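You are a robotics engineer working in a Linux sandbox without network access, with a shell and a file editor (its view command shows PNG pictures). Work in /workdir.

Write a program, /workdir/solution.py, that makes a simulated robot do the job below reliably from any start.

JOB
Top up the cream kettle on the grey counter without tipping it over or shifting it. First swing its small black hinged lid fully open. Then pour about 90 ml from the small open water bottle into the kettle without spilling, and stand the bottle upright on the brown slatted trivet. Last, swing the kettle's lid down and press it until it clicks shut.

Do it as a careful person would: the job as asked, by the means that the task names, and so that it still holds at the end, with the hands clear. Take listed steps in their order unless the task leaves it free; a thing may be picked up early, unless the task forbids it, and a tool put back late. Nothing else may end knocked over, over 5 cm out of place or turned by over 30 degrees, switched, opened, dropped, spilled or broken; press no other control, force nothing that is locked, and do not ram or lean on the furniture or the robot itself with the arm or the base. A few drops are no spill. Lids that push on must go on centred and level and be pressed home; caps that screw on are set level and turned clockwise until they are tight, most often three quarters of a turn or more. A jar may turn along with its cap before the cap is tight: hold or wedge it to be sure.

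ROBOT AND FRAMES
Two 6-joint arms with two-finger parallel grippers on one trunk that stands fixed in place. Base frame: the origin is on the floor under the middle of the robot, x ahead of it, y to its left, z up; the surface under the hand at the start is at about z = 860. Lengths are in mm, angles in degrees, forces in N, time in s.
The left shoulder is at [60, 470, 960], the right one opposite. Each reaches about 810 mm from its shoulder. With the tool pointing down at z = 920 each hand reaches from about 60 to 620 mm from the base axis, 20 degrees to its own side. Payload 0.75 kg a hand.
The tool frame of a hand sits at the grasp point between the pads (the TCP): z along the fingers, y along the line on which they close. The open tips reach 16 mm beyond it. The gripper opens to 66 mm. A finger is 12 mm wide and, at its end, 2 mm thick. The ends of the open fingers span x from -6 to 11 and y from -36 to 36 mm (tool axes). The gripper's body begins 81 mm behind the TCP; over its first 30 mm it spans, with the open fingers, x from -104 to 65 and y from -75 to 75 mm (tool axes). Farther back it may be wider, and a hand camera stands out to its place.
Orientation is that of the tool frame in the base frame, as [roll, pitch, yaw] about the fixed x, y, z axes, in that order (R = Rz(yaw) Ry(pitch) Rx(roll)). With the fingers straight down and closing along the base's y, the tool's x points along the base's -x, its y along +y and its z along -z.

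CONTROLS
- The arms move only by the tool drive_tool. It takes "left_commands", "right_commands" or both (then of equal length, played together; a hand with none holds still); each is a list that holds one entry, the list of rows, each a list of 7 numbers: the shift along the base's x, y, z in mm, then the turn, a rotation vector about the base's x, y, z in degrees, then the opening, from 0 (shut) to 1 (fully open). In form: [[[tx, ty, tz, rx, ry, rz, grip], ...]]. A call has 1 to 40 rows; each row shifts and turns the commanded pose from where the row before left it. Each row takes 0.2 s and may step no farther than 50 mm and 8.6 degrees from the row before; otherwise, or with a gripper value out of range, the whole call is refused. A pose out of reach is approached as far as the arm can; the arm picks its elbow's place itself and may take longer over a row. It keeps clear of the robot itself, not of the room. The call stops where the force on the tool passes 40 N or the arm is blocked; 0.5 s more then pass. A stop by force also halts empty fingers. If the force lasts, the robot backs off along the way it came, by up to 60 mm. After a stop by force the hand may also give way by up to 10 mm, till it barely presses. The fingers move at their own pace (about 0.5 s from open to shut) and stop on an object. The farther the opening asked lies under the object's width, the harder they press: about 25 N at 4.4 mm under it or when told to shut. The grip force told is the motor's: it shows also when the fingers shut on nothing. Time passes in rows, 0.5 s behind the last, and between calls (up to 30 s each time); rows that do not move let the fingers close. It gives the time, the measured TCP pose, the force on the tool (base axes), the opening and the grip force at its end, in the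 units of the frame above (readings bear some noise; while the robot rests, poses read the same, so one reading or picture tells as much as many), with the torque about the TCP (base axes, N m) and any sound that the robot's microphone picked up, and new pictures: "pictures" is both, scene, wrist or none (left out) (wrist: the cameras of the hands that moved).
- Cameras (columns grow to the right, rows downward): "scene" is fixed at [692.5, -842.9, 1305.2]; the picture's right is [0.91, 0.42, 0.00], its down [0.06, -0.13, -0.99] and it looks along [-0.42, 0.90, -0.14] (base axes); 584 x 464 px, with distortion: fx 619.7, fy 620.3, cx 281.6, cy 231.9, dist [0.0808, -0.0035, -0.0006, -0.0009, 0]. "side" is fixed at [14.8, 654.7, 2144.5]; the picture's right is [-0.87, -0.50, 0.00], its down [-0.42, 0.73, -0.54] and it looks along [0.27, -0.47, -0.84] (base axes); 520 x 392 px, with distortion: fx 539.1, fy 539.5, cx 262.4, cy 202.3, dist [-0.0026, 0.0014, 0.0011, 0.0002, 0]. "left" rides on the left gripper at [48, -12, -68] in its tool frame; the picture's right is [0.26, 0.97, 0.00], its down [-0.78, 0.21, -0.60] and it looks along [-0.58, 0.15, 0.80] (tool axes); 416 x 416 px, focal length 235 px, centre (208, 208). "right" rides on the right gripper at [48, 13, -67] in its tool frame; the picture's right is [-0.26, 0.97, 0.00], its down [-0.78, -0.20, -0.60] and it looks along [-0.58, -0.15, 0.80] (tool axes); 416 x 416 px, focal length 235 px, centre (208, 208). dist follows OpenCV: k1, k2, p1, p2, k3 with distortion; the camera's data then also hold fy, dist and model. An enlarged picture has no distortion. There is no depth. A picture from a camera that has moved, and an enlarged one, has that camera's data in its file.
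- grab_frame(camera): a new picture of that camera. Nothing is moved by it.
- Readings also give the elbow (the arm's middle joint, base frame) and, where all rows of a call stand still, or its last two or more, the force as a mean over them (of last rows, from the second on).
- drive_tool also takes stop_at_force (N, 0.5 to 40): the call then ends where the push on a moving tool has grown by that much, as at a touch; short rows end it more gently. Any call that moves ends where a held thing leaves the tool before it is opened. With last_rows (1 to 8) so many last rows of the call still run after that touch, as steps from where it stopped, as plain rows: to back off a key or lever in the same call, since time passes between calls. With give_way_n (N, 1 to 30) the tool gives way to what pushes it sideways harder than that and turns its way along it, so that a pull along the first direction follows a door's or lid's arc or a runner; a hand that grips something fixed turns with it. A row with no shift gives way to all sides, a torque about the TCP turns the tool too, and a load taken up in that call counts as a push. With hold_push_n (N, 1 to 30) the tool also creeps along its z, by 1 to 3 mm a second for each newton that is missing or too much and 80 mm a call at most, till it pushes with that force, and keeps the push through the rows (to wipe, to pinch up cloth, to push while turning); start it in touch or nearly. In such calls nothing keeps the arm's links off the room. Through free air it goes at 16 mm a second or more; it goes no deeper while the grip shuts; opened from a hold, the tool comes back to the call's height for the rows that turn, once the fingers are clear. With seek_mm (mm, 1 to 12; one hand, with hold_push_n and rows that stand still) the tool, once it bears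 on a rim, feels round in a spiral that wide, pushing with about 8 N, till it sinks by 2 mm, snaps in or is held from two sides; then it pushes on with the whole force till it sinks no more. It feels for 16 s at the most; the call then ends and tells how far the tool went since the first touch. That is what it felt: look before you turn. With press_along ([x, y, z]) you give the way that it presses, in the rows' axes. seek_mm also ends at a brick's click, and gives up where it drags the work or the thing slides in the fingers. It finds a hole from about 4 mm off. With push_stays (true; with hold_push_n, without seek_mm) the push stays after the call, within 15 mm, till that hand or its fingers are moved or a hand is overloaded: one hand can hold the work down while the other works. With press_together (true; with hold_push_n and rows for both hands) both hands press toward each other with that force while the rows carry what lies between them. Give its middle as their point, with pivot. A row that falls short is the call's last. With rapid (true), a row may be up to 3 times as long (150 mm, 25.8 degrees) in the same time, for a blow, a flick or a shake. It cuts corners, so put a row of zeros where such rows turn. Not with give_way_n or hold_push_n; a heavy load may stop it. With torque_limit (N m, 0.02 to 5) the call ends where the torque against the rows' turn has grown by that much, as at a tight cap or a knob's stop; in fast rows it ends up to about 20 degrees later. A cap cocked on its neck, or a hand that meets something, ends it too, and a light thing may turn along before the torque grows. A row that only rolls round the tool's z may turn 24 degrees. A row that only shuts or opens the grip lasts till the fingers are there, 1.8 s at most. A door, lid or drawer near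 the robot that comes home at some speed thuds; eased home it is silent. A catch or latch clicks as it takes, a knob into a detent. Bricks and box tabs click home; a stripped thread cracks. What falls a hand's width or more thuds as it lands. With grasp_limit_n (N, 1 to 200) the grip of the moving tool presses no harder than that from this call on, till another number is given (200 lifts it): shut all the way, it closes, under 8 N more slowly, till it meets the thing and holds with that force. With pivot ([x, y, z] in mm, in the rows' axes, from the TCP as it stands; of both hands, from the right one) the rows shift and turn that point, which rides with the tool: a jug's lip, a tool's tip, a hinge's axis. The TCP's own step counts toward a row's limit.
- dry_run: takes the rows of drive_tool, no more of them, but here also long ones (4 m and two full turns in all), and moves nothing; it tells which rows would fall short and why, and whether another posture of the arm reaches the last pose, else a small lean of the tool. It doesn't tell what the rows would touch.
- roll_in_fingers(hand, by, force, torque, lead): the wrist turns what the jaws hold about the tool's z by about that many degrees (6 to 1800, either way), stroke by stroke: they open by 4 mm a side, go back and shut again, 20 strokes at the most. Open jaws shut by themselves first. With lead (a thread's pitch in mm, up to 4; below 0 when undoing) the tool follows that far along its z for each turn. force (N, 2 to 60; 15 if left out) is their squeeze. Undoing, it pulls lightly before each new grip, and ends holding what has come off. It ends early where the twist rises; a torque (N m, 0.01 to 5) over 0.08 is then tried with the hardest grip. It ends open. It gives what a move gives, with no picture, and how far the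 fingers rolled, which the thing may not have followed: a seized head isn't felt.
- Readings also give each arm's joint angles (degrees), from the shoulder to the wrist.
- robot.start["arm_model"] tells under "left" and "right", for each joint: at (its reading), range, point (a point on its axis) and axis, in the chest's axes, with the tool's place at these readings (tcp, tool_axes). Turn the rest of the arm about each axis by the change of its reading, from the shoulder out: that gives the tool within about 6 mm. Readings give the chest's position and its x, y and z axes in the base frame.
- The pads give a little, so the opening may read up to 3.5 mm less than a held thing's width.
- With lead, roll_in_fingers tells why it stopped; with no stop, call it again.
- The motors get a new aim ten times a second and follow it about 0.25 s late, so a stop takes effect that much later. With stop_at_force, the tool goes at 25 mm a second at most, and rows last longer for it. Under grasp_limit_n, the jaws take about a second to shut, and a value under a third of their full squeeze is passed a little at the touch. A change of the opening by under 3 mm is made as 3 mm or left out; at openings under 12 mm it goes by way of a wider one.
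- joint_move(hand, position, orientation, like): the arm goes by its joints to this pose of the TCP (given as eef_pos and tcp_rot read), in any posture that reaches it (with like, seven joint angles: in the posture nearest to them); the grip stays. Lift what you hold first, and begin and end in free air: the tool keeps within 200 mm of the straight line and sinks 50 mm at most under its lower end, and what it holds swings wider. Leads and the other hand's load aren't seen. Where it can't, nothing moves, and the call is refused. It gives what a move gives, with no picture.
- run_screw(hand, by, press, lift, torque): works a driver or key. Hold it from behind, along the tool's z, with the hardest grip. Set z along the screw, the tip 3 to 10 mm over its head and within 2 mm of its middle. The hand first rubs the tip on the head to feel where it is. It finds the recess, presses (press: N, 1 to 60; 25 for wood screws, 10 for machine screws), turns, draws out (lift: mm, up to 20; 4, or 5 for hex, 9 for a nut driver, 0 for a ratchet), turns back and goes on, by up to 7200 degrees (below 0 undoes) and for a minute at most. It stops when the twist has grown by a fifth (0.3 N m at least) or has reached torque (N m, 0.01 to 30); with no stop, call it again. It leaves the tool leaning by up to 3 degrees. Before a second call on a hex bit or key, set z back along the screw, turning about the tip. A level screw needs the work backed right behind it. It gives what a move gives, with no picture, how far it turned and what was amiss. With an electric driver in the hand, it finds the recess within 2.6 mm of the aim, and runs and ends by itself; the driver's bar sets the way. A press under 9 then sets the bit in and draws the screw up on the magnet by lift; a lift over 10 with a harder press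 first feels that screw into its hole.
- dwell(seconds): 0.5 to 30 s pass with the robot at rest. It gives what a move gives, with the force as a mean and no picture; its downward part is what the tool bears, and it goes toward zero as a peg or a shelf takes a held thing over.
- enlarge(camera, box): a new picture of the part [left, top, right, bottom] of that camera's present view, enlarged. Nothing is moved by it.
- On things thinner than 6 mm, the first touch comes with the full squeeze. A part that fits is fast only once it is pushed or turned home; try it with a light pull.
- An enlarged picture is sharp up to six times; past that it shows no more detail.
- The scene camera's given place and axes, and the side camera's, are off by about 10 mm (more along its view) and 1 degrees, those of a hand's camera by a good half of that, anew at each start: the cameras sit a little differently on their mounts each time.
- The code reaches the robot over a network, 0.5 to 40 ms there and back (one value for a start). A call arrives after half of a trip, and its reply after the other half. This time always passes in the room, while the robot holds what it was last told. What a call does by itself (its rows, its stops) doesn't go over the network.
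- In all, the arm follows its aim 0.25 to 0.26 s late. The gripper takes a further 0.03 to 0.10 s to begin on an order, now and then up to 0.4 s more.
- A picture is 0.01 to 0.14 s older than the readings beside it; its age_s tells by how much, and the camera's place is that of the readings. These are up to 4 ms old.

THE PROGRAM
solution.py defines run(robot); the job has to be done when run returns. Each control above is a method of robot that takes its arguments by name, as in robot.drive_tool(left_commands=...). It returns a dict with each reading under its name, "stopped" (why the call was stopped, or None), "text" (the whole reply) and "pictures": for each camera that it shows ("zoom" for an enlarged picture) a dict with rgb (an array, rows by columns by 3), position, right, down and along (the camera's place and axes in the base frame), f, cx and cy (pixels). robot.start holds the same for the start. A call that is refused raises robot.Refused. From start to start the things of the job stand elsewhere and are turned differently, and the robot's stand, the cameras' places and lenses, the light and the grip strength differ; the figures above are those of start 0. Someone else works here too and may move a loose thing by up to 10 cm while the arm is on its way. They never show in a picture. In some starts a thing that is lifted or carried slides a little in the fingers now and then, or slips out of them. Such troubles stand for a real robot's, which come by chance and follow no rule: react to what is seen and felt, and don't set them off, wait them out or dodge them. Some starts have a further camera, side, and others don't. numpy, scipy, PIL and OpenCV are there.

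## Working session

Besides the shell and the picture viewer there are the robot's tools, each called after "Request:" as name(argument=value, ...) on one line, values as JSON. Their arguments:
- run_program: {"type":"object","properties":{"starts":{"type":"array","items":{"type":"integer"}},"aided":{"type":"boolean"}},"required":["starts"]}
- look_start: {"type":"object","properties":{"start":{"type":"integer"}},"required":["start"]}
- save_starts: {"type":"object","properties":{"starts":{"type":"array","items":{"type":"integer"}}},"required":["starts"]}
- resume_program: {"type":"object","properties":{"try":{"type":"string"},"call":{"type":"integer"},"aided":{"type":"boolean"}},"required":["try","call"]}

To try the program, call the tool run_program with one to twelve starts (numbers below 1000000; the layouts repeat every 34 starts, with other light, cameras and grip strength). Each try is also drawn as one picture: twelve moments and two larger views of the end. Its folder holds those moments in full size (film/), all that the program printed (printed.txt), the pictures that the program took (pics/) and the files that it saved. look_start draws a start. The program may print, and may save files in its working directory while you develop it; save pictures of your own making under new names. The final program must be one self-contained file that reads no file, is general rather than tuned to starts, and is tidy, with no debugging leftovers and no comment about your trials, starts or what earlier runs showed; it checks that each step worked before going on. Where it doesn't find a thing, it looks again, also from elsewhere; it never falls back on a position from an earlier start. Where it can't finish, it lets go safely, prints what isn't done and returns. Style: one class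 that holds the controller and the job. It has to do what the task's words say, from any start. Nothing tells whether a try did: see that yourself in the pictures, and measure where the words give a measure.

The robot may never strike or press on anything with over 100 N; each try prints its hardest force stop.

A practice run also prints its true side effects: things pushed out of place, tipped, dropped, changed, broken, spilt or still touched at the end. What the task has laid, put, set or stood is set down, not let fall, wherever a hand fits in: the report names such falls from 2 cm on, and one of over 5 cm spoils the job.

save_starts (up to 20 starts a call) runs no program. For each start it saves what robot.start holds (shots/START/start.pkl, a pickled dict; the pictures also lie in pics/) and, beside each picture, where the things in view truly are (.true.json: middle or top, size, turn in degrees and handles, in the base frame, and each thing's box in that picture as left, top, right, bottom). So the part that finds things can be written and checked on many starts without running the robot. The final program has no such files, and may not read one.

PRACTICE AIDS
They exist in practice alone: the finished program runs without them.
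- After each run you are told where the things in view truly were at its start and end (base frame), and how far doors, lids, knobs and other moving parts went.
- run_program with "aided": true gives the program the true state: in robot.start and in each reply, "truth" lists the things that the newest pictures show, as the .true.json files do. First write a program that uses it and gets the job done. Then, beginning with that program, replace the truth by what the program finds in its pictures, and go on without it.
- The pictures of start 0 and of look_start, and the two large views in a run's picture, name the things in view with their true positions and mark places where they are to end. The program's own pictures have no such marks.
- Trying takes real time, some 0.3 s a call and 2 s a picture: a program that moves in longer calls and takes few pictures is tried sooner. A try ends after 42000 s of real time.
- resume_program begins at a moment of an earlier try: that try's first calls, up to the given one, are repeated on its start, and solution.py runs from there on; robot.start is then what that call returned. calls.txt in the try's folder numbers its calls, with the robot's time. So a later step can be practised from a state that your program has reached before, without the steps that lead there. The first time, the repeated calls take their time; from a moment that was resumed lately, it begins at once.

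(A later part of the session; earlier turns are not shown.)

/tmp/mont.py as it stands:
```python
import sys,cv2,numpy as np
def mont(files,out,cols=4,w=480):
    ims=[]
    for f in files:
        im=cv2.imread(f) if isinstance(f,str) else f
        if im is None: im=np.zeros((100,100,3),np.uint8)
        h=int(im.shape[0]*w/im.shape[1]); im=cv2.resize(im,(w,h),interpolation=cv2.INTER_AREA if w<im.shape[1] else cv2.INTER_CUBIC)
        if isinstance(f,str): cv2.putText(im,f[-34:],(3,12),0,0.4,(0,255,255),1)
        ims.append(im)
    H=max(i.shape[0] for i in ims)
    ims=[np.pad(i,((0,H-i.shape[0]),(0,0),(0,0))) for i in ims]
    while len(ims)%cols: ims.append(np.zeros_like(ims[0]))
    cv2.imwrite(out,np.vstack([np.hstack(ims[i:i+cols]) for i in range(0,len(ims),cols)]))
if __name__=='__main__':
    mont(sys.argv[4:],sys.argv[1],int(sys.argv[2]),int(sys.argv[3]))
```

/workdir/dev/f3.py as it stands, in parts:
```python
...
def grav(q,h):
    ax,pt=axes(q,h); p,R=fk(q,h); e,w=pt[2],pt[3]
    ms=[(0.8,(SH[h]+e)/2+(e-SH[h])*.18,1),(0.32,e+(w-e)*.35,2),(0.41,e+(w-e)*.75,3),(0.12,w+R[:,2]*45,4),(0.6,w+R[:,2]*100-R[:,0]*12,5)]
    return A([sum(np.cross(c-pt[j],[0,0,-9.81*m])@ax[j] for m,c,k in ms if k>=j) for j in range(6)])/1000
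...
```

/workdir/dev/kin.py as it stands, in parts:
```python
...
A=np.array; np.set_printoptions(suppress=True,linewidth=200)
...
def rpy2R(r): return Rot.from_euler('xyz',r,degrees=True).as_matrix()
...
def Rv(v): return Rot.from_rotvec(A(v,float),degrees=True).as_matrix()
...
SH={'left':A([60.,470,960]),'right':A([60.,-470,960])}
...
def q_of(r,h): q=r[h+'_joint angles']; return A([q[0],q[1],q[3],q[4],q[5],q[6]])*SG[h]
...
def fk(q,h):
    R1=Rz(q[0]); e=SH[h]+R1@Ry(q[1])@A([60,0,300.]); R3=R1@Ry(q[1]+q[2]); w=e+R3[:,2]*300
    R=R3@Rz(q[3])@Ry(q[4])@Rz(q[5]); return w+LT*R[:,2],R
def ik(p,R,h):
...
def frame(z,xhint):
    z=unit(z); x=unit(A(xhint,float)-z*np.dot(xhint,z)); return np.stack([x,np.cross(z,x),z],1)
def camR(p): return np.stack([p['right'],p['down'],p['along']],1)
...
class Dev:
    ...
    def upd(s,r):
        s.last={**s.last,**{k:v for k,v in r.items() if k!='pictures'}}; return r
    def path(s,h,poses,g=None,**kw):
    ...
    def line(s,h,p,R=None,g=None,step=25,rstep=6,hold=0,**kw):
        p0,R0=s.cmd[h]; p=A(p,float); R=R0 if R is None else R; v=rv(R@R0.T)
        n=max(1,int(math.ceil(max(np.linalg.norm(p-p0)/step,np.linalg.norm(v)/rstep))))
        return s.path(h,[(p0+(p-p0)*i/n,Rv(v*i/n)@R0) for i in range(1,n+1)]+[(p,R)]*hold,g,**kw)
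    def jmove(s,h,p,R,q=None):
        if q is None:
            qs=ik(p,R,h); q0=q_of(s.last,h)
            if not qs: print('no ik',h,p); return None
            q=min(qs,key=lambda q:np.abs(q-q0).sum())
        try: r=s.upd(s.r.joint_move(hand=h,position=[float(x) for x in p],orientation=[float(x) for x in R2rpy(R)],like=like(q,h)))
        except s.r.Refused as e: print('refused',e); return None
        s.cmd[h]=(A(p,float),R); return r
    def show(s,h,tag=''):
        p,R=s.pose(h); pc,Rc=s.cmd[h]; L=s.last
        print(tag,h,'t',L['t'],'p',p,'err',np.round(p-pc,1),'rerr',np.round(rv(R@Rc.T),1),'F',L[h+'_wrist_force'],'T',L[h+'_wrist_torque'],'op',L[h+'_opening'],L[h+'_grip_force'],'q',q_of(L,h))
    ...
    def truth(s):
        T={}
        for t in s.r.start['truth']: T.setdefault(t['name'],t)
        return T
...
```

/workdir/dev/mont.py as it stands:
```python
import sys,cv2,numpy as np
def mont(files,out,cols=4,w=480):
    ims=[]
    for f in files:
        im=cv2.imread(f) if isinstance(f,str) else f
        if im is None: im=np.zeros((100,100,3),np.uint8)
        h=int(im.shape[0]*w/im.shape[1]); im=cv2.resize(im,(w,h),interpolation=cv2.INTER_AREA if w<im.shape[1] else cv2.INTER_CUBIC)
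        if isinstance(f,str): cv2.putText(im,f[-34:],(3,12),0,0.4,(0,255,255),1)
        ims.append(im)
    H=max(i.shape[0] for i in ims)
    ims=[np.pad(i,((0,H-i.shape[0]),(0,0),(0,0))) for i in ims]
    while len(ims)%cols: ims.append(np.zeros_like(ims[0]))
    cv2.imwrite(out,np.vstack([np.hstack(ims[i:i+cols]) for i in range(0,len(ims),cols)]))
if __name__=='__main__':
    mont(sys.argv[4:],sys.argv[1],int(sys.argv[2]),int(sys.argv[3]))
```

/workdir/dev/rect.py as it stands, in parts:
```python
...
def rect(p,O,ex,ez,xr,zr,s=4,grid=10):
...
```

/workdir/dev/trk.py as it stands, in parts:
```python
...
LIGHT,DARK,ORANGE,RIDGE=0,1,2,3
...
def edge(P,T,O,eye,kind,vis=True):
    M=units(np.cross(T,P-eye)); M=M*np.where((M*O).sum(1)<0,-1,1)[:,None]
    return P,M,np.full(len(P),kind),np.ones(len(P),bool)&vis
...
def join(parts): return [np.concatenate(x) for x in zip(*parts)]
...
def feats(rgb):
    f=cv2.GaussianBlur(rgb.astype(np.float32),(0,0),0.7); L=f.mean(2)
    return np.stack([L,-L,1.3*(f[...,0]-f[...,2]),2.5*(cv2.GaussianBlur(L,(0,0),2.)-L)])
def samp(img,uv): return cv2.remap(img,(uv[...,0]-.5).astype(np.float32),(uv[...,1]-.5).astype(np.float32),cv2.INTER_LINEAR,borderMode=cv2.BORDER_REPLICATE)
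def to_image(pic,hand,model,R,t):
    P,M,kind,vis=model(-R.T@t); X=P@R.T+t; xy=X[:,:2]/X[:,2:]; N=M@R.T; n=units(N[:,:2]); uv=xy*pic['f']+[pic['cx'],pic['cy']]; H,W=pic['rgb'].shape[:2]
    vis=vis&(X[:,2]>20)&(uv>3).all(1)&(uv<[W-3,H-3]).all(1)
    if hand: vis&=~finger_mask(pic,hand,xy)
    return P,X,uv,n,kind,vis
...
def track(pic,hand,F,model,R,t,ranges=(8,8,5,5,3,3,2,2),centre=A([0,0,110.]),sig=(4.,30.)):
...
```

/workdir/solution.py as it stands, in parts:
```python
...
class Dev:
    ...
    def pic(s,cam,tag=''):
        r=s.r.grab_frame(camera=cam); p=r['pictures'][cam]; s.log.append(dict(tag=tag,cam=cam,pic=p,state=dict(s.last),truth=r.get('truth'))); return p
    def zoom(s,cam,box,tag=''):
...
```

Request:
run_program(starts=[1], aided=true)

```text
start 1: the program ran to its end; ended at 30 s after 35 calls; force stops 0; side effects: none; picture: runs/006_start1/film.png
truly, at the start (base frame, mm): kettle lid middle [514.0, -155.0, 1059.0], turned to -0.0 degrees (shut 0.0, open 82.0); small water bottle middle [512.0, 84.0, 964.0], turned 2.0 degrees; kettle middle [490.0, -168.0, 958.0], turned -151.0 degrees; metal trivet middle [333.0, 167.0, 864.0], turned -56.0 degrees; bottle cap middle [550.0, 585.0, 1159.0], turned -10.0 degrees; plastic beaker middle [550.0, 585.0, 1145.0], turned 5.0 degrees; paper cup middle [410.0, 450.0, 890.0], turned 0.0 degrees; tall water bottle middle [550.0, 585.0, 1006.0], turned -10.0 degrees; bottle cap middle [585.0, 700.0, 1174.0], turned -40.0 degrees; washing machine power button middle [309.0, 472.0, 760.0], slid to -0.0 (shut 0.0, open 2.0); grey-capped bottle middle [585.0, 700.0, 1014.0], turned -40.0 degrees; washing machine start button middle [309.0, 367.0, 760.0], slid to -0.0 (shut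 0.0, open 2.0); washing machine program dial middle [301.0, 627.0, 776.0], turned to -0.0 degrees (shut 0.0, open 315.0); bottle cap middle [560.0, 810.0, 1134.0], turned -30.0 degrees; left hot plate heat dial middle [653.0, -535.0, 903.0], turned to 210.0 degrees (shut 210.0, open 0.0)
truly, at the end (base frame, mm): kettle lid middle [514.0, -155.0, 1059.0], turned to -0.0 degrees (shut 0.0, open 82.0); small water bottle middle [512.0, 84.0, 964.0], turned 2.0 degrees; kettle middle [490.0, -168.0, 958.0], turned -151.0 degrees; metal trivet middle [333.0, 167.0, 864.0], turned -56.0 degrees; kettle switch middle [422.0, -96.0, 882.0], turned to -0.0 degrees (shut 0.0, open 14.0); standing mirror middle [796.0, 73.0, 1084.0], turned -92.0 degrees; bottle cap middle [600.0, 180.0, 867.0], turned 0.0 degrees
truly, parts that move: kettle lid turns from 0 (shut) to 82 (open) degrees: -0 at the start, -0 to -0 on the way, -0 at the end; washing machine power button slides from 0 (shut) to 2 (open) mm: -0 at the start, -0 to -0 on the way, -0 at the end; washing machine start button slides from 0 (shut) to 2 (open) mm: -0 at the start, -0 to -0 on the way, -0 at the end; washing machine program dial turns from 0 (shut) to 315 (open) degrees: -0 at the start, -0 to -0 on the way, -0 at the end; left hot plate heat dial turns from 210 (shut) to 0 (open) degrees: 210 at the start, 210 to 210 on the way, 210 at the end; kettle switch turns from 0 (shut) to 14 (open) degrees: -0 at the start, -0 to -0 on the way, -0 at the end
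```

```bash
cd /workdir/dev; cat > /tmp/v.py <<'E'
import sys; sys.path.insert(0,'/workdir/dev')
from rect import *; from mont import mont
L=pickle.load(open('../runs/006_start1/log.pkl','rb'))
z=[l for l in L if 'zoom' in l]
ims=[(255*(z[i]['pic']['rgb'][:,:,::-1]/255.)**.6).astype(np.uint8) for i in (0,2,3,4)]
for l,ax in ((z[-2],0),(z[-1],1)):
    p,R=A(l['state']['right_eef_pos']),rpy2R(l['state']['right_tcp_rot'])
    ims.append(rect(l['pic'],p,R[:,2],R[:,ax],(-170,40),(-115,95),2.5))
mont(ims,'/tmp/a.png',3,520)
E
python3 /tmp/v.py
```

```text
(no output)
```

View /tmp/a.png

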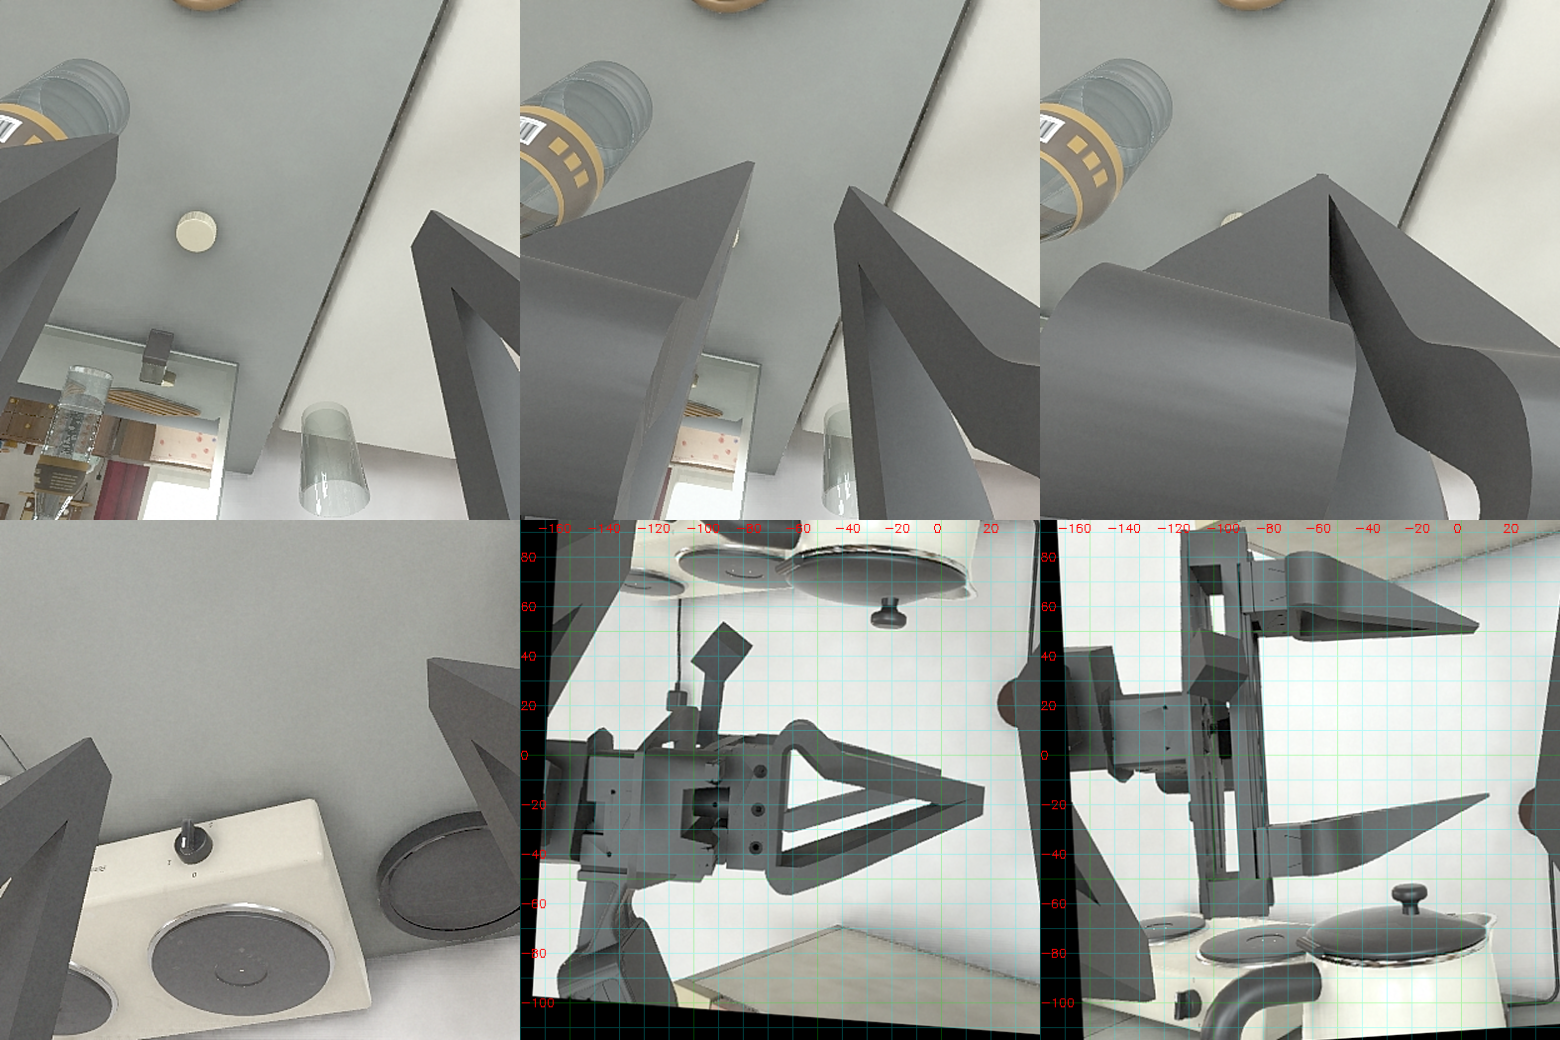

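```bash
cd /workdir/dev; cat >> trk.py <<'E'
FP=dict(a1=-5.5,b1=-.25,c1=.03,a2=5.5,b2=.25,t=2.,c2=.27,zt=16.)
def fingers(eye,p=FP,o=33.):
    parts=[]
    for s in (1,-1):
        k=np.linspace(2,45,18); P=np.stack([p['a1']+p['b1']*k,s*(o+p['c1']*k),p['zt']-k],1)
        parts.append(edge(P,np.gradient(P,axis=0),A([[-1,0,0]]),eye,DARK))
        k=np.linspace(2,36,18); P=np.stack([p['a2']+p['b2']*k,s*(o+p['t']+p['c2']*k),p['zt']-k],1)
        parts.append(edge(P,np.gradient(P,axis=0),A([[1,s,0]]),eye,DARK))
        k=np.linspace(-4,4,8); P=np.stack([k,s*o+0*k,p['zt']+0*k],1)
        parts.append(edge(P,np.gradient(P,axis=0),A([[0,0,1]]),eye,DARK))
    return join(parts)
def ortho(M): u,_,vt=np.linalg.svd(M); return u@vt
def mount_search(pic,F,model,R,t):
    g=np.arange(-12,12.1,2); D=np.stack(np.meshgrid(g,g,g),-1).reshape(-1,3)
    P,X,uv,n,kind,vis=to_image(pic,None,model,R,t); Y=X[None]+D[:,None]; G=Y[...,:2]/Y[...,2:]*pic['f']+[pic['cx'],pic['cy']]
    Fk=cv2.GaussianBlur(F[DARK],(0,0),1.5); sc=np.tanh((samp(Fk,G-3*n)-samp(Fk,G+3*n))/30).mean(1)
    return sc.max(),R,t+D[sc.argmax()]
E
cat > f4.py <<'E'
from trk import *
from mont import mont
import functools
G=[]
for s in range(38):
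    st=pickle.load(open(f'../shots/{s}/start.pkl','rb'))
    for h in SH: G.append(dict(h=h,pics=[(st['pictures'][h],33.)],st=st,pic=st['pictures'][h]))
L=pickle.load(open('../runs/006_start1/log.pkl','rb'))
for h in SH:
    ls=[l for l in L if l['cam']==h and l['tag']=='f' and l['state'][h+'_opening']>30]; G.append(dict(h=h,pics=[(l['pic'],l['state'][h+'_opening']/2) for l in ls],st=ls[0]['state'],pic=ls[0]['pic']))
M={h:[] for h in SH}
for g in G:
    h=g['h']; R=rpy2R(g['st'][h+'_tcp_rot']); M[h].append(np.r_[(R.T@camR(g['pic'])).T.ravel(),R.T@(g['pic']['position']-g['st'][h+'_eef_pos'])])
for h in SH: print(h,np.mean(M[h],0).round(4),np.std(M[h],0).round(3))
NOM={h:(ortho(np.mean(M[h],0)[:9].reshape(3,3).T),np.mean(M[h],0)[9:]) for h in SH}
keys=list(FP); P0=A([FP[k] for k in keys]); sg=A([2,.1,.05,2,.1,1,.1,1.])
for g in G: g['F']=[feats(p['rgb']) for p,o in g['pics']]
def res(g,x,ms):
    Rc,pc=NOM[g['h']]; Rc=Rv(x[:3])@Rc; pc=pc+x[3:]; e=[]
    for (pic,o),r in zip(g['pics'],ms):
        X=(fingers(pc,FP,o)[0][r['idx']]-pc)@Rc; e.append(((X[:,:2]/X[:,2:]*pic['f']+[pic['cx'],pic['cy']]-r['tgt'])*r['nrm']).sum(1))
    return np.concatenate(e)
W0=np.diag([1/.4**2]*3+[1/4.**2]*3)
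for it in range(10):
    S=np.diag(1/sg**2); b=-S@(A([FP[k] for k in keys])-P0); keep=[]; k=[6,4,3,2,1.5,1,.7,.5,.5,.5][it]; E=[]
    for g in G:
        Rc,pc=NOM[g['h']]
        if it in(0,3,5):
            sc,R,t=mount_search(g['pics'][0][0],g['F'][0],fingers,Rc.T,-Rc.T@pc); g['x']=np.r_[0,0,0,-Rc@t-pc]; g['sc']=sc
        x=g['x']; Rc=Rv(x[:3])@Rc; pc=pc+x[3:]
        ms=[track(p,None,F,functools.partial(fingers,o=o),Rc.T,-Rc.T@pc,ranges=(max(3,k*3),)) for (p,o),F in zip(g['pics'],g['F'])]
        e=res(g,x,ms); w=np.concatenate([r['w'] for r in ms])/(1+(e/k)**2)**2/k**2/2; E.append(e); g['q']=(np.abs(e)<1).mean()
        Jc=np.stack([(res(g,x+d,ms)-e)/.001 for d in np.eye(6)*.001],1); Js=[]
        for kk in keys: FP[kk]+=.001; Js.append((res(g,x,ms)-e)/.001); FP[kk]-=.001
        Js=np.stack(Js,1); Hi=np.linalg.inv(Jc.T@(Jc*w[:,None])+W0); B=Jc.T@(Js*w[:,None]); gc=-Jc.T@(w*e)-W0@x
        S+=Js.T@(Js*w[:,None])-B.T@Hi@B; b+=-Js.T@(w*e)-B.T@Hi@gc; keep.append((Hi,B,gc))
    dx=np.linalg.solve(S,b)
    for kk,x in zip(keys,dx): FP[kk]+=x
    for g,(Hi,B,gc) in zip(G,keep): g['x']=g['x']+Hi@(gc-B@dx)
    print(it,np.median(np.abs(np.concatenate(E))).round(2),{k:round(float(x),3) for k,x in FP.items()})
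print(np.round([g['q'] for g in G],1))
for h in SH: X=A([g['x'] for g in G if g['h']==h and g['q']>.6]); print(h,len(X),X.mean(0).round(2),X.std(0).round(2),np.abs(X).max(0).round(1))
E
time python3 f4.py
```

```text
left [  0.2561   0.9666   0.0001  -0.7757   0.2056  -0.5967  -0.5769   0.1527   0.8025  47.5899 -12.5909 -67.6185] [0.001 0.    0.001 0.001 0.001 0.001 0.001 0.001 0.001 0.385 0.183 0.311]
right [ -0.2558   0.9667   0.0001  -0.7759  -0.2053  -0.5966  -0.5767  -0.1527   0.8026  47.5077  12.5136 -68.081 ] [0.001 0.    0.001 0.001 0.001 0.001 0.001 0.001 0.001 0.929 0.88  0.493]
0 1.72 {'a1': -2.373, 'b1': -0.299, 'c1': 0.062, 'a2': 7.691, 'b2': 0.231, 't': 2.048, 'c2': 0.346, 'zt': 16.282}
1 0.64 {'a1': -2.398, 'b1': -0.318, 'c1': 0.075, 'a2': 7.603, 'b2': 0.219, 't': 2.28, 'c2': 0.384, 'zt': 16.258}
2 0.42 {'a1': -2.415, 'b1': -0.329, 'c1': 0.083, 'a2': 7.544, 'b2': 0.214, 't': 2.389, 'c2': 0.399, 'zt': 16.333}
3 1.28 {'a1': -2.369, 'b1': -0.331, 'c1': 0.084, 'a2': 7.64, 'b2': 0.214, 't': 2.308, 'c2': 0.401, 'zt': 16.228}
4 0.31 {'a1': -2.32, 'b1': -0.337, 'c1': 0.087, 'a2': 7.581, 'b2': 0.211, 't': 2.307, 'c2': 0.408, 'zt': 16.369}
5 1.05 {'a1': -2.349, 'b1': -0.336, 'c1': 0.086, 'a2': 7.664, 'b2': 0.21, 't': 2.197, 'c2': 0.409, 'zt': 16.312}
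6 0.33 {'a1': -2.289, 'b1': -0.34, 'c1': 0.088, 'a2': 7.618, 'b2': 0.21, 't': 2.161, 'c2': 0.411, 'zt': 16.464}
7 0.17 {'a1': -2.273, 'b1': -0.338, 'c1': 0.087, 'a2': 7.584, 'b2': 0.211, 't': 2.125, 'c2': 0.407, 'zt': 16.582}
8 0.11 {'a1': -2.272, 'b1': -0.338, 'c1': 0.088, 'a2': 7.569, 'b2': 0.211, 't': 2.108, 'c2': 0.406, 'zt': 16.649}
9 0.09 {'a1': -2.266, 'b1': -0.339, 'c1': 0.088, 'a2': 7.562, 'b2': 0.211, 't': 2.119, 'c2': 0.407, 'zt': 16.662}
[1.  0.9 1.  0.9 1.  0.9 0.9 1.  1.  1.  1.  0.9 0.9 0.8 0.8 0.9 1.  0.8 1.  0.7 1.  1.  1.  1.  1.  1.  1.  0.9 0.9 1.  1.  1.  1.  0.9 1.  0.9 1.  1.  0.9 0.9 1.  0.9 0.9 1.  1.  0.9 1.  0.6 1.
 0.9 1.  0.9 1.  1.  0.8 1.  1.  0.8 1.  1.  1.  0.9 0.9 1.  1.  0.9 0.9 0.9 0.9 0.7 1.  1.  1.  1.  1.  0.9 1.  0.9]
left 39 [ 0.1  -0.05 -0.17 -0.62  0.84 -0.1 ] [0.26 0.24 0.29 4.64 3.82 4.92] [ 0.7  0.6  0.7  9.9 12.6 10.7]
right 39 [-0.02  0.05  0.05  0.08  0.56 -0.17] [0.27 0.26 0.22 4.3  3.36 6.43] [ 0.8  0.7  0.5 10.3  8.2 14.7]
real	0m9.618s
user	0m8.876s
sys	0m1.095s
```

```bash
cd /workdir/dev; sed -i "s/^FP=.*/FP=dict(a1=-2.27,b1=-.339,c1=.088,a2=7.56,b2=.211,t=2.12,c2=.407,zt=16.66)/; s/k=np.linspace(-4,4,8); P=np.stack(\[k,s/k=np.linspace(-1,6.3,8); P=np.stack([k,s/" trk.py
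sed -i "s/^KP=.*/KP={'r0': 79.0, 'z0': 14.6, 'r1': 59.8, 'z1': 194.3, 'bul': 1.0, 'rb': 78.3, 'zb': 0.6, 'rl': 58.5, 'zl': 199.3, 'hr': 11.1, 'h1z': 175.8, 'h2x': 121.6, 'h3x': 129.2, 'h4z': 47.3, 'h3z': 47.9, 'h2z': 180.9, 'hc': 35.7, 'hc2': 28.6, 'kx': -16.0, 'kz': 222.4, 'kr': 11.7, 'kh': 3.5, 'wz0': 21.6, 'wz1': 142.2, 'wa': -101.7, 'ww': 12.4}/" trk.py
cat > e4.py <<'E'
def run(robot):
    d=Dev(robot); T=d.truth(); h='right'; log=[]
    def rec(tag): log.append((tag,d.cmd[h],dict(d.last)))
    for p0,R in ((A([330,-400,1180.]),frame([.2,0,-1],[-1,0,0])),(A([560,-150,1200.]),frame([.7,.5,-.5],[0,0,-1]))):
        d.jmove(h,p0,R); q=min(ik(p0,R,h),key=lambda q:np.abs(q-q_of(d.last,h)).sum()); rec('j')
        for s in [1]*8+[-1]*12+[1]*10:
            q=q+s*A([.15,.35,.25,.25,.25,.2]); d.path(h,[fk(q,h)]); rec(s)
        d.r.dwell(seconds=5); d.upd(d.r.dwell(seconds=1)); rec('dwell')
    R=frame([.3,0,-1],[-1,0,0]); d.jmove(h,A([420,-400,960.]),R); d.line(h,[420,-400,900.],g=0); d.show(h)
    for i in range(14):
        d.line(h,d.cmd[h][0]-[0,0,3]); d.show(h,'push')
    d.line(h,[420,-400,910.]); d.show(h)
    r=d.line(h,[420,-400,840.],step=4,stop_at_force=10); d.cmd[h]=(A([420,-400,840.]),R); d.show(h)
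    d.line(h,d.cmd[h][0]); d.show(h)
    d.line(h,d.cmd[h][0]+[0,0,60]); d.show(h)
    d.jmove(h,A([420,-400,1000.]),R); d.show(h)
    pickle.dump(log,open('lag.pkl','wb'))
E
cat kin.py e4.py > ../solution.py
```

```text
(no output)
```

Request:
run_program(starts=[1], aided=true)

```text
start 1: the program ran to its end; ended at 78 s after 87 calls; force stops 1, the hardest at 45 N; side effects: none; picture: runs/007_start1/film.png
truly, at the start (base frame, mm): kettle lid middle [514.0, -155.0, 1059.0], turned to -0.0 degrees (shut 0.0, open 82.0); small water bottle middle [512.0, 84.0, 964.0], turned 2.0 degrees; kettle middle [490.0, -168.0, 958.0], turned -151.0 degrees; metal trivet middle [333.0, 167.0, 864.0], turned -56.0 degrees; bottle cap middle [550.0, 585.0, 1159.0], turned -10.0 degrees; plastic beaker middle [550.0, 585.0, 1145.0], turned 5.0 degrees; paper cup middle [410.0, 450.0, 890.0], turned 0.0 degrees; tall water bottle middle [550.0, 585.0, 1006.0], turned -10.0 degrees; bottle cap middle [585.0, 700.0, 1174.0], turned -40.0 degrees; washing machine power button middle [309.0, 472.0, 760.0], slid to -0.0 (shut 0.0, open 2.0); grey-capped bottle middle [585.0, 700.0, 1014.0], turned -40.0 degrees; washing machine start button middle [309.0, 367.0, 760.0], slid to -0.0 (shut 0.0, open 2.0); washing machine program dial middle [301.0, 627.0, 776.0], turned to -0.0 degrees (shut 0.0, open 315.0); bottle cap middle [560.0, 810.0, 1134.0], turned -30.0 degrees; left hot plate heat dial middle [653.0, -535.0, 903.0], turned to 210.0 degrees (shut 210.0, open 0.0)
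truly, at the end (base frame, mm): kettle lid middle [526.0, -155.0, 1059.0], turned to -0.0 degrees (shut 0.0, open 82.0); small water bottle middle [512.0, 84.0, 964.0], turned 2.0 degrees; kettle middle [498.0, -155.0, 958.0], turned -179.0 degrees; metal trivet middle [333.0, 167.0, 864.0], turned -56.0 degrees; bottle cap middle [550.0, 585.0, 1159.0], turned -10.0 degrees; plastic beaker middle [550.0, 585.0, 1145.0], turned 5.0 degrees; left hot plate heat dial middle [653.0, -535.0, 903.0], turned to 210.0 degrees (shut 210.0, open 0.0); paper cup middle [410.0, 450.0, 890.0], turned 0.0 degrees; tall water bottle middle [550.0, 585.0, 1006.0], turned -10.0 degrees; kettle switch middle [472.0, -59.0, 882.0], turned to 0.0 degrees (shut 0.0, open 14.0); coffee cup middle [576.0, -710.0, 888.0], turned -110.0 degrees; bottle cap middle [585.0, 700.0, 1174.0], turned -40.0 degrees; washing machine power button middle [309.0, 472.0, 760.0], slid to -0.0 (shut 0.0, open 2.0); grey-capped bottle middle [585.0, 700.0, 1014.0], turned -40.0 degrees; washing machine start button middle [309.0, 367.0, 760.0], slid to -0.0 (shut 0.0, open 2.0); washing machine program dial middle [301.0, 627.0, 776.0], turned to -0.0 degrees (shut 0.0, open 315.0)
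truly, parts that move: kettle lid turns from 0 (shut) to 82 (open) degrees: -0 at the start, -0 to -0 on the way, -0 at the end; washing machine power button slides from 0 (shut) to 2 (open) mm: -0 at the start, -0 to -0 on the way, -0 at the end; washing machine start button slides from 0 (shut) to 2 (open) mm: -0 at the start, -0 to -0 on the way, -0 at the end; washing machine program dial turns from 0 (shut) to 315 (open) degrees: -0 at the start, -0 to -0 on the way, -0 at the end; left hot plate heat dial turns from 210 (shut) to 0 (open) degrees: 210 at the start, 210 to 210 on the way, 210 at the end; kettle switch turns from 0 (shut) to 14 (open) degrees: -0 at the start, -0 to -0 on the way, 0 at the end
5.6 -254.8 1032.3] err [105.6 145.2 153.3] rerr [ 12.8 -25.4  15.1] F [0.1, 0.3, 6.9] T [-0.21, 0.34, 0.06] op 0.0 25.8 q [ 24.1   4.6 100.7   3.8  30.3   7.5]
push right t 68.8 p [ 525.6 -254.7 1029.1] err [105.6 145.3 153.1] rerr [ 12.9 -25.4  15.2] F [-0.2, -0.3, 5.6] T [-0.19, 0.33, 0.03] op 0.0 26.1 q [ 24.1   4.8 101.1   3.8  29.7   7.4]
push right t 69.5 p [ 524.9 -254.8 1026.8] err [104.9 145.2 153.8] rerr [ 12.8 -25.4  15.1] F [-0.1, 0.1, 6.7] T [-0.22, 0.36, 0.01] op 0.0 26.1 q [ 24.1   4.9 101.5   3.9  29.3   7.4]
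push right t 70.2 p [ 525.3 -254.8 1023.8] err [105.3 145.2 153.8] rerr [ 12.8 -25.5  15.1] F [0.2, -0.2, 7.1] T [-0.17, 0.36, 0.04] op 0.0 25.6 q [ 24.1   5.  101.9   4.   28.7   7.3]
push right t 70.9 p [ 525.  -255.1 1019.9] err [105.  144.9 152.9] rerr [ 12.8 -25.4  15.1] F [0.7, 0.5, 5.1] T [-0.18, 0.31, 0.02] op 0.0 25.7 q [ 24.1   5.2 102.5   4.   28.    7.3]
push right t 71.6 p [ 524.8 -254.9 1017.7] err [104.8 145.1 153.7] rerr [ 12.9 -25.4  15.2] F [0.6, 0.9, 6.9] T [-0.18, 0.33, 0.04] op 0.0 26.1 q [ 24.1   5.3 102.7   4.1  27.6   7.1]
push right t 72.3 p [ 525.2 -254.7 1014.4] err [105.2 145.3 153.4] rerr [ 12.8 -25.4  15.1] F [0.6, 0.8, 7.2] T [-0.23, 0.33, 0.06] op 0.0 25.5 q [ 24.1   5.6 103.    4.2  27.    7.1]
push right t 73.0 p [ 525.4 -254.7 1011.4] err [105.4 145.3 153.4] rerr [ 12.8 -25.4  15.1] F [0.7, 0.7, 7.3] T [-0.2, 0.35, 0.05] op 0.0 25.5 q [ 24.1   5.8 103.3   4.3  26.4   7. ]
 right t 74.1 p [ 526.9 -253.6 1038.7] err [106.9 146.4 128.7] rerr [ 12.2 -23.   15.1] F [2.4, 0.0, -8.5] T [0.18, -0.25, 0.03] op 0.0 25.8 q [24.1  5.6 97.1  3.4 35.4  8. ]
STOPPED stopped in row 3 (right hand): the force on the tool changed by as much as was asked; the commanded pose now lies on the row's line, as far along as the tool got
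 right t 75.2 p [ 527.4 -253.4 1036.7] err [107.4 146.6 196.7] rerr [ 12.4 -23.6  15.1] F [9.9, 3.8, 4.0] T [-0.14, 0.37, -0.02] op 0.0 25.4 q [24.1  5.5 97.8  3.5 34.2  8. ]
 right t 75.9 p [ 527.2 -253.4 1034. ] err [107.2 146.6 194. ] rerr [ 12.4 -23.6  15.1] F [12.1, 5.8, 3.5] T [-0.18, 0.34, 0.05] op 0.0 26.0 q [24.1  5.5 98.3  3.5 33.6  8. ]
 right t 77.0 p [ 528.6 -252.8 1084. ] err [108.6 147.2 184. ] rerr [ 12.2 -22.8  15. ] F [1.7, 0.9, -7.6] T [0.16, -0.3, -0.01] op 0.0 25.9 q [24.1  4.8 89.3  2.9 44.2  8.9]
 right t 78.2 p [ 422.5 -397.4  988.9] err [  2.5   2.6 -11.1] rerr [-0.3  1.6  0.4] F [14.0, 3.3, -0.3] T [0.15, -0.32, 0.04] op 0.0 25.9 q [ 13.3  -5.5 111.4  -4.1  59.5  14.4]
```

```bash
cd /workdir/dev; cat > /tmp/v.py <<'E'
import sys; sys.path.insert(0,'/workdir/dev')
from kin import *; from f3 import grav
L=pickle.load(open('../runs/007_start1/lag.pkl','rb')); h='right'
def qq(p,R,s): return min(ik(p,R,h),key=lambda q:np.abs(q-q_of(s,h)).sum())
for i,(tag,c,s) in enumerate(L):
    qc=qq(*c,s); qm=qq(A(s[h+'_eef_pos']),rpy2R(s[h+'_tcp_rot']),s)
    if i>=32 or i%4==0: print(tag,(qm-qc).round(2),grav(qm,h).round(1) if tag=='j' else '')
for run in ('005_start13','005_start0'):
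  for h in SH:
    D=[]
    for l in pickle.load(open(f'../runs/{run}/log.pkl','rb')):
        if l['tag']=='cal' and l['cam']==h:
            s=l['state']; D.append((qq(A(s[h+'_eef_pos']),rpy2R(s[h+'_tcp_rot']),s)-l['qcmd'],l['qcmd']-l['qprev'],grav(l['qcmd'],h)))
    D=A(D); o=[]
    for j in range(6):
        m=np.abs(D[:,1,j])>4; g=D[m,2,j]; sg=np.sign(D[m,1,j]); X=np.c_[g,-sg,-sg*np.abs(g)] if j in(1,2,4) else np.c_[g,-sg]
        x=np.linalg.lstsq(X,D[m,0,j],rcond=1e-3)[0]; o.append(str(x.round(2))+' %.2f'%(D[m,0,j]-X@x).std())
    print(run,h,*o)
E
python3 /tmp/v.py
```

```text
j [-0.3  -0.15  0.75  0.23  0.29 -0.32] [ 0.   2.6  3.3  0.   0.2 -0. ]
1 [-0.11 -0.11 -0.06  0.07 -0.29 -0.29] 
1 [-0.05 -0.18 -0.06  0.06 -0.25 -0.24] 
-1 [-0.05  1.29  0.84  0.4   0.25  0.02] 
-1 [-0.01  1.6   0.57  0.29  0.37 -0.14] 
-1 [ 0.1   1.46  0.69  0.23  0.22 -0.04] 
1 [-0.11  0.06 -0.01  0.04 -0.14 -0.3 ] 
1 [-0.16 -0.19  0.    0.03 -0.37 -0.25] 
j [-0.18  0.14  0.93 -0.05  0.46  0.  ] [ 0.   6.4  3.9 -0.   0.6  0. ]
1 [-0.07  0.19  0.47 -0.39  0.13  0.21] 
1 [-0.14 -0.1   0.58 -0.07 -0.31 -0.24] 
1 [-0.11  0.04  0.46 -0.4  -0.3   0.19] 
1 [-0.24  0.22  0.2   0.15 -0.05 -0.2 ] 
1 [-0.07  0.08  0.13 -0.46 -0.13  0.17] 
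1 [-0.15  0.02  0.51 -0.02  0.03 -0.24] 
1 [-0.11 -0.01  0.29 -0.26  0.   -0.08] 
1 [-0.04 -0.03  0.34 -0.42 -0.23  0.22] 
-1 [ 0.12  0.48  0.42 -0.32  0.54  0.4 ] 
-1 [0.08 0.81 0.56 0.01 0.66 0.11] 
-1 [ 0.06  1.16  0.67  0.11  0.69 -0.19] 
-1 [0.14 1.48 0.61 0.11 0.36 0.18] 
-1 [ 0.19  1.92  0.51 -0.37  0.56  0.26] 
-1 [ 0.2   2.19  0.82 -0.4   0.33  0.39] 
-1 [ 0.16  2.53  0.57 -0.07  0.61  0.1 ] 
-1 [-0.02  2.69  0.29  0.25  0.78 -0.41] 
-1 [ 0.12  2.61  0.61 -0.34  0.53  0.26] 
-1 [ 0.11  2.48  0.83  0.08  0.19 -0.08] 
-1 [ 0.23  2.8   0.28 -0.33  0.61  0.34] 
-1 [ 0.1   2.84  0.19  0.02  0.78 -0.02] 
1 [-0.07  2.43 -0.03  0.23  0.32 -0.36] 
1 [-0.15  2.    0.04 -0.17  0.13 -0.13] 
1 [-0.07  1.66 -0.04 -0.38  0.12  0.31] 
1 [-0.14  1.31  0.45  0.26 -0.2  -0.25] 
1 [-0.06  0.99  0.13 -0.42  0.26  0.26] 
1 [-0.16  0.62  0.21  0.16  0.14 -0.1 ] 
1 [-0.01  0.25  0.19 -0.39 -0.15  0.24] 
1 [-0.11 -0.01  0.37  0.15 -0.3  -0.18] 
1 [ 0.    0.05  0.35 -0.43 -0.12  0.13] 
1 [-0.13  0.04  0.31  0.16  0.01 -0.25] 
dwell [-0.08  0.09  0.65  0.11 -0.09 -0.19] 
005_start13 left [0.   0.19] 0.07 [0.23 0.27 0.15] 0.10 [ 0.09  1.36 -0.24] 0.18 [0.88 0.25] 0.14 [ 0.6   0.34 -0.37] 0.11 [3.12 0.28] 0.20
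005_start13 right [0.  0.2] 0.13 [0.21 0.93 0.03] 0.15 [ 0.12 -0.3   0.24] 0.15 [0.42 0.23] 0.15 [0.29 0.34 0.05] 0.16 [1.11 0.28] 0.21
005_start0 left [0.   0.21] 0.07 [0.22 0.65 0.1 ] 0.09 [ 0.1   1.27 -0.19] 0.14 [0.74 0.21] 0.18 [ 0.61  0.31 -0.13] 0.15 [3.12 0.24] 0.21
005_start0 right [0.   0.27] 0.11 [0.22 0.63 0.08] 0.12 [ 0.11  0.96 -0.11] 0.12 [0.75 0.28] 0.19 [0.41 0.33 0.04] 0.09 [1.37 0.39] 0.19
```

```bash
mkdir -p /workdir/src; cd /workdir/src; cat > 10_head.py <<'E'
"""Tops up a kettle: opens its lid, pours 90 ml from a bottle, puts the bottle on a trivet, shuts the lid.

All sensing is done with the two hand cameras. Outline models of the fingers, the kettle and the
bottle are fitted to their pictures; the fits place the things and also calibrate the arms.
Lengths are in mm and angles in degrees.
"""
import math
import warnings
from functools import partial

import cv2
import numpy as np
from scipy.spatial.transform import Rotation

POUR_ML = 90.0
COUNTER_Z = 860.0
UP = np.array([0.0, 0.0, 1.0])

HANDS = ("left", "right")
OTHER = {"left": "right", "right": "left"}
JOINT_SIGN = {"left": np.array([-1, 1, 1, -1, 1, -1.0]), "right": np.ones(6)}
JOINT_LOW = np.array([-170, -100, 20, -168, -100, -168.0])
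JOINT_HIGH = np.array([170, 65, 165, 168, 120, 168.0])
UPPER_ARM = np.array([60.0, 0.0, 300.0])
FOREARM = 300.0
HAND_LENGTH = 199.7
FULL_OPENING = 66.0
PAD_X = 2.6                                      # the pads' middle in the tool frame

# Kettle frame: origin under the body's axis, x toward the handle.
HINGE = np.array([58.0, 0.0, 199.0])
KNOB = np.array([-16.0, 0.0, 222.4])
RIM_Z = 196.0
LID_OPEN = 82.0

# Bottle frame: origin under its axis. Outer radius by height.
BOTTLE_Z = np.array([0.0, 5.0, 127.0, 138.0, 145.0, 160.0, 190.0, 208.0])
BOTTLE_R = np.array([28.0, 31.0, 31.0, 30.2, 28.6, 23.2, 13.5, 13.5])
TRIVET_TOP = 8.0

LIGHT, DARK, ORANGE, LINE = range(4)             # what lies on the inner side of an outline


# ---------------------------------------------------------------- geometry

def vec(*values):
    return np.array(values, float)


def unit(v):
    v = np.asarray(v, float)
    return v / np.maximum(np.linalg.norm(v, axis=-1, keepdims=True), 1e-9)


def dot(a, b):
    return np.sum(np.asarray(a) * b, axis=-1)


def turn(axis, angle):
    """Rotation matrices about a coordinate axis (0, 1 or 2), for one angle or an array of them."""
    angle = np.radians(angle)
    i, j = (axis + 1) % 3, (axis + 2) % 3
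    R = np.zeros(np.shape(angle) + (3, 3))
    R[..., axis, axis] = 1
    R[..., i, i] = R[..., j, j] = np.cos(angle)
    R[..., j, i] = np.sin(angle)
    R[..., i, j] = -np.sin(angle)
    return R


def from_rotvec(v):
    return Rotation.from_rotvec(v, degrees=True).as_matrix()


def to_rotvec(R):
    return Rotation.from_matrix(R).as_rotvec(degrees=True)


def apply(R, v):
    return np.einsum("...ij,...j->...i", R, v)


def transpose(R):
    return np.swapaxes(R, -1, -2)


def swing(a, b):
    """The shortest rotation that takes direction a to direction b."""
    axis = np.cross(unit(a), unit(b))
    return from_rotvec(unit(axis) * math.degrees(math.atan2(np.linalg.norm(axis), unit(a) @ unit(b))))


def heading(v):
    return np.degrees(np.arctan2(v[..., 1], v[..., 0]))


def direction(azimuth, elevation=0.0):
    a, e = np.broadcast_arrays(np.radians(azimuth), np.radians(elevation))
    return np.stack([np.cos(a) * np.cos(e), np.sin(a) * np.cos(e), np.sin(e)], -1)


def wrap(angle):
    return (angle + 180.0) % 360.0 - 180.0


def grid(*axes):
    """All combinations of the given values, one flat array for each axis."""
    return [a.ravel().astype(float) for a in np.meshgrid(*axes, indexing="ij")]


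def lid_pose(angle):
    """Rotation and shift that take points of the shut lid to the lid at this angle (kettle frame)."""
    R = turn(1, angle)
    return R, HINGE - apply(R, HINGE)


# ---------------------------------------------------------------- arm model

def forward(shoulder, q):
    """Tool position and rotation, elbow and wrist for joint angles q (..., 6)."""
    q = np.asarray(q, float)
    base = turn(2, q[..., 0])
    elbow = shoulder + apply(base @ turn(1, q[..., 1]), UPPER_ARM)
    fore = base @ turn(1, q[..., 1] + q[..., 2])
    wrist = elbow + FOREARM * fore[..., 2]
    R = fore @ turn(2, q[..., 3]) @ turn(1, q[..., 4]) @ turn(2, q[..., 5])
    return wrist + HAND_LENGTH * R[..., 2], R, elbow, wrist


def inverse(shoulder, p, R, branch):
    """Joint angles for tool poses; branch is the sign of the wrist's bend. NaN where out of reach."""
    w = p - HAND_LENGTH * R[..., 2] - shoulder
    d, upper = np.linalg.norm(w, axis=-1), np.linalg.norm(UPPER_ARM)
    crank = math.degrees(math.atan2(UPPER_ARM[0], UPPER_ARM[2]))
    with np.errstate(invalid="ignore"):
        lift = np.degrees(np.arccos((upper ** 2 + d ** 2 - FOREARM ** 2) / (2 * upper * d)))
        bend = np.degrees(np.arccos((d ** 2 - upper ** 2 - FOREARM ** 2) / (2 * upper * FOREARM)))
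    q1 = heading(w)
    q2 = np.degrees(np.arctan2(np.hypot(w[..., 0], w[..., 1]), w[..., 2])) - lift - crank
    q3 = bend + crank
    M = transpose(turn(2, q1) @ turn(1, q2 + q3)) @ R
    q4 = np.degrees(np.arctan2(branch * M[..., 1, 2], branch * M[..., 0, 2]))
    q5 = branch * np.degrees(np.arccos(np.clip(M[..., 2, 2], -1, 1)))
    q6 = np.degrees(np.arctan2(branch * M[..., 2, 1], -branch * M[..., 2, 0]))
    return np.stack([q1, q2, q3, q4, q5, q6], -1)


def joint_room(q):
    """How far the joints are from their nearest limit; negative where beyond it or out of reach."""
    return np.nan_to_num(np.minimum(q - JOINT_LOW, JOINT_HIGH - q).min(-1), nan=-99.0)


def gravity_load(q, payload=0.0):
    """Torque of gravity on each joint, in N m."""
    p, R, elbow, wrist = forward(np.zeros(3), q)
    base = turn(2, q[0])
    fore = base @ turn(1, q[1] + q[2])
    axes = np.array([UP, base[:, 1], base[:, 1], fore[:, 2], (fore @ turn(2, q[3]))[:, 1], R[:, 2]])
    pivots = np.array([0 * UP, 0 * UP, elbow, wrist, wrist, wrist])
    masses = ((0.8, 0.68 * elbow, 1), (0.73, elbow + 0.57 * (wrist - elbow), 2),
              (0.72, wrist + R @ vec(-10, 0, 91), 5), (payload, p, 5))
    return sum(dot(np.cross(centre - pivots, -9.81e-3 * mass * UP), axes) * (np.arange(6) <= last)
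               for mass, centre, last in masses)


def hand_spheres(opening):
    """Spheres (x, y, z, radius) in the tool frame that cover the fingers, then the rest of the hand."""
    fingers = []
    for side in (1, -1):
        for back in (1, 12, 24, 38, 52, 66, 80):
            k, y = min(back, 66), opening / 2
            fingers += [(-1 - 0.34 * k, side * (y + 2 + 0.09 * k), 16 - back, 2),
                        (6.5 + 0.24 * k, side * (y + 2 + 0.09 * k), 16 - back, 2),
                        (PAD_X, side * (y + 1 + 0.38 * k), 16 - back, 2)]
    body = [(x, y, -97, 19) for x in (-13, 13) for y in (-60, -30, 0, 30, 60)]
    body += [(52, -10, -78, 15), (52, 10, -78, 15), (-85, 0, -122, 40), (-42, 0, -130, 26),
             (0, 0, -130, 38), (0, 0, -165, 33), (0, 0, -200, 38)]
    return np.array(fingers, float), np.array(body, float)


def solid_distance(radial, axial):
    """Distance from a cylinder-like solid, given the distances from its wall and from its ends."""
    return np.hypot(np.maximum(radial, 0), np.maximum(axial, 0)) + np.minimum(np.maximum(radial, axial), 0)


def kettle_distance(P):
    """Distance of points in the kettle frame from its body, spout, handle, hinge and switch."""
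    x, y, z = np.moveaxis(P, -1, 0)
    parts = [solid_distance(np.hypot(x, y) - (81 - 0.105 * np.clip(z, 0, RIM_Z)), z - RIM_Z - 2),
             solid_distance(np.abs(y) - 11, np.maximum(np.abs(x - 100) - 40, np.abs(z - 114) - 79))]
    for centre, radius in (((-68, 0, 186), 14), ((62, 0, 202), 11), ((50, -85, 20), 28)):
        parts.append(np.linalg.norm(P - centre, axis=-1) - radius)
    return np.minimum.reduce(parts)


def lid_distance(P, angle, knob=True):
    """Distance of points in the kettle frame from the lid at this angle."""
    R, t = lid_pose(angle)
    P = apply(transpose(R), P - t)
    radius = np.hypot(P[..., 0], P[..., 1])
    top = 209 - 8 * np.minimum(radius / 58, 1) ** 2
    d = solid_distance(np.maximum(radius - 59, -44 - P[..., 0]), np.maximum(P[..., 2] - top, 193 - P[..., 2]))
    return np.minimum(d, np.linalg.norm(P - KNOB + 3 * UP, axis=-1) - 12) if knob else d


def bottle_distance(P):
    """Distance of points in the bottle frame from the bottle."""
    radius = np.maximum(np.interp(P[..., 2], BOTTLE_Z, BOTTLE_R), 17)
    return solid_distance(np.hypot(P[..., 0], P[..., 1]) - radius, np.abs(P[..., 2] - 104) - 104)


def room_distance(P):
    """Distance from the counter and from the zones along the walls and beside the work area."""
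    x, y, z = np.moveaxis(P, -1, 0)
    return np.minimum.reduce([
        z - COUNTER_Z - TRIVET_TOP - 4, 735 - x,
        solid_distance(520 - x, 1440 - z),
        solid_distance(np.maximum(440 - x, 520 - y), z - 1200),
        solid_distance(np.maximum(300 - x, 560 - y), z - 940),
        solid_distance(np.maximum(440 - x, y + 380), z - 985),
        solid_distance(np.hypot(x + 60, y) - 110, z - 2000)])
E
cat > 20_shapes.py <<'E'


# ---------------------------------------------------------------- outline models
# Each model takes the camera's place in the thing's frame and returns outline points, their
# outward normals, the kind of each edge and whether it can be seen from there.

def ring(radius, z, angle):
    return np.stack(np.broadcast_arrays(radius * np.cos(angle), radius * np.sin(angle), z), -1)


def crease(P, tangent, outward, eye, kind, seen=True):
    N = unit(np.cross(tangent, P - eye))
    return P, N * np.where(dot(N, outward) < 0, -1, 1)[:, None], np.full(len(P), kind), np.ones(len(P), bool) & seen


def hoop(radius, z, slope, eye, kind, upward, angles, facing=0.1):
    """The near side of a level circle on a turned surface whose radius grows by slope with height."""
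    P = ring(radius, z, angles)
    seen = dot(unit(ring(1, -slope, angles)), unit(eye - P)) > facing
    return crease(P, ring(1, 0, angles + np.pi / 2), upward * ring(slope, 1, angles), eye, kind, seen)


def flanks(radius, z, slope, eye, kind):
    """Both side contours of a turned surface."""
    cosine = (radius + slope * (eye[2] - z)) / max(math.hypot(eye[0], eye[1]), 1e-6)
    half = np.arccos(np.clip(cosine, -1, 1))
    angles = math.atan2(eye[1], eye[0]) + np.r_[half, -half]
    radius, z, slope, cosine = (np.tile(a, 2) for a in np.broadcast_arrays(radius, z, slope, cosine))
    return ring(radius, z, angles), unit(ring(1, -slope, angles)), np.full(len(z), kind), np.abs(cosine) < 0.95


def around(count):
    return np.arange(count) * 2 * np.pi / count


def joined(parts):
    return [np.concatenate(column) for column in zip(*parts)]


def finger_outline(eye, opening=FULL_OPENING):
    parts, y = [], opening / 2
    for side in (1, -1):
        k, m, n = np.linspace(2, 45, 18), np.linspace(2, 36, 18), np.linspace(-1, 6.3, 8)
        lines = ((np.c_[-2.27 - 0.339 * k, side * (y + 0.088 * k), 16.66 - k], vec(-1, 0, 0)),
                 (np.c_[7.56 + 0.211 * m, side * (y + 2.12 + 0.407 * m), 16.66 - m], vec(1, side, 0)),
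                 (np.c_[n, side * y + 0 * n, 16.66 + 0 * n], UP))
        parts += [crease(P, np.gradient(P, axis=0), outward, eye, DARK) for P, outward in lines]
    return joined(parts)


def kettle_radius(z):
    s = (z - 14.6) / 179.7
    return 79.0 - 19.2 * s + 4.0 * s * (1 - s)


def handle_curve():
    def corner(a, b, c, count):
        s = np.linspace(0, 1, count, endpoint=False)[:, None]
        return (1 - s) ** 2 * a + 2 * s * (1 - s) * b + s ** 2 * c
    a, b, c, d = vec(66, 0, 175.8), vec(121.6, 0, 180.9), vec(129.2, 0, 47.9), vec(82, 0, 47.3)
    b0, b1, c0, c1 = b - 35.7 * unit(b - a), b + 35.7 * unit(c - b), c - 28.6 * unit(c - b), c + 28.6 * unit(d - c)
    return np.vstack([np.linspace(a, b0, 4, endpoint=False), corner(b0, b, b1, 9),
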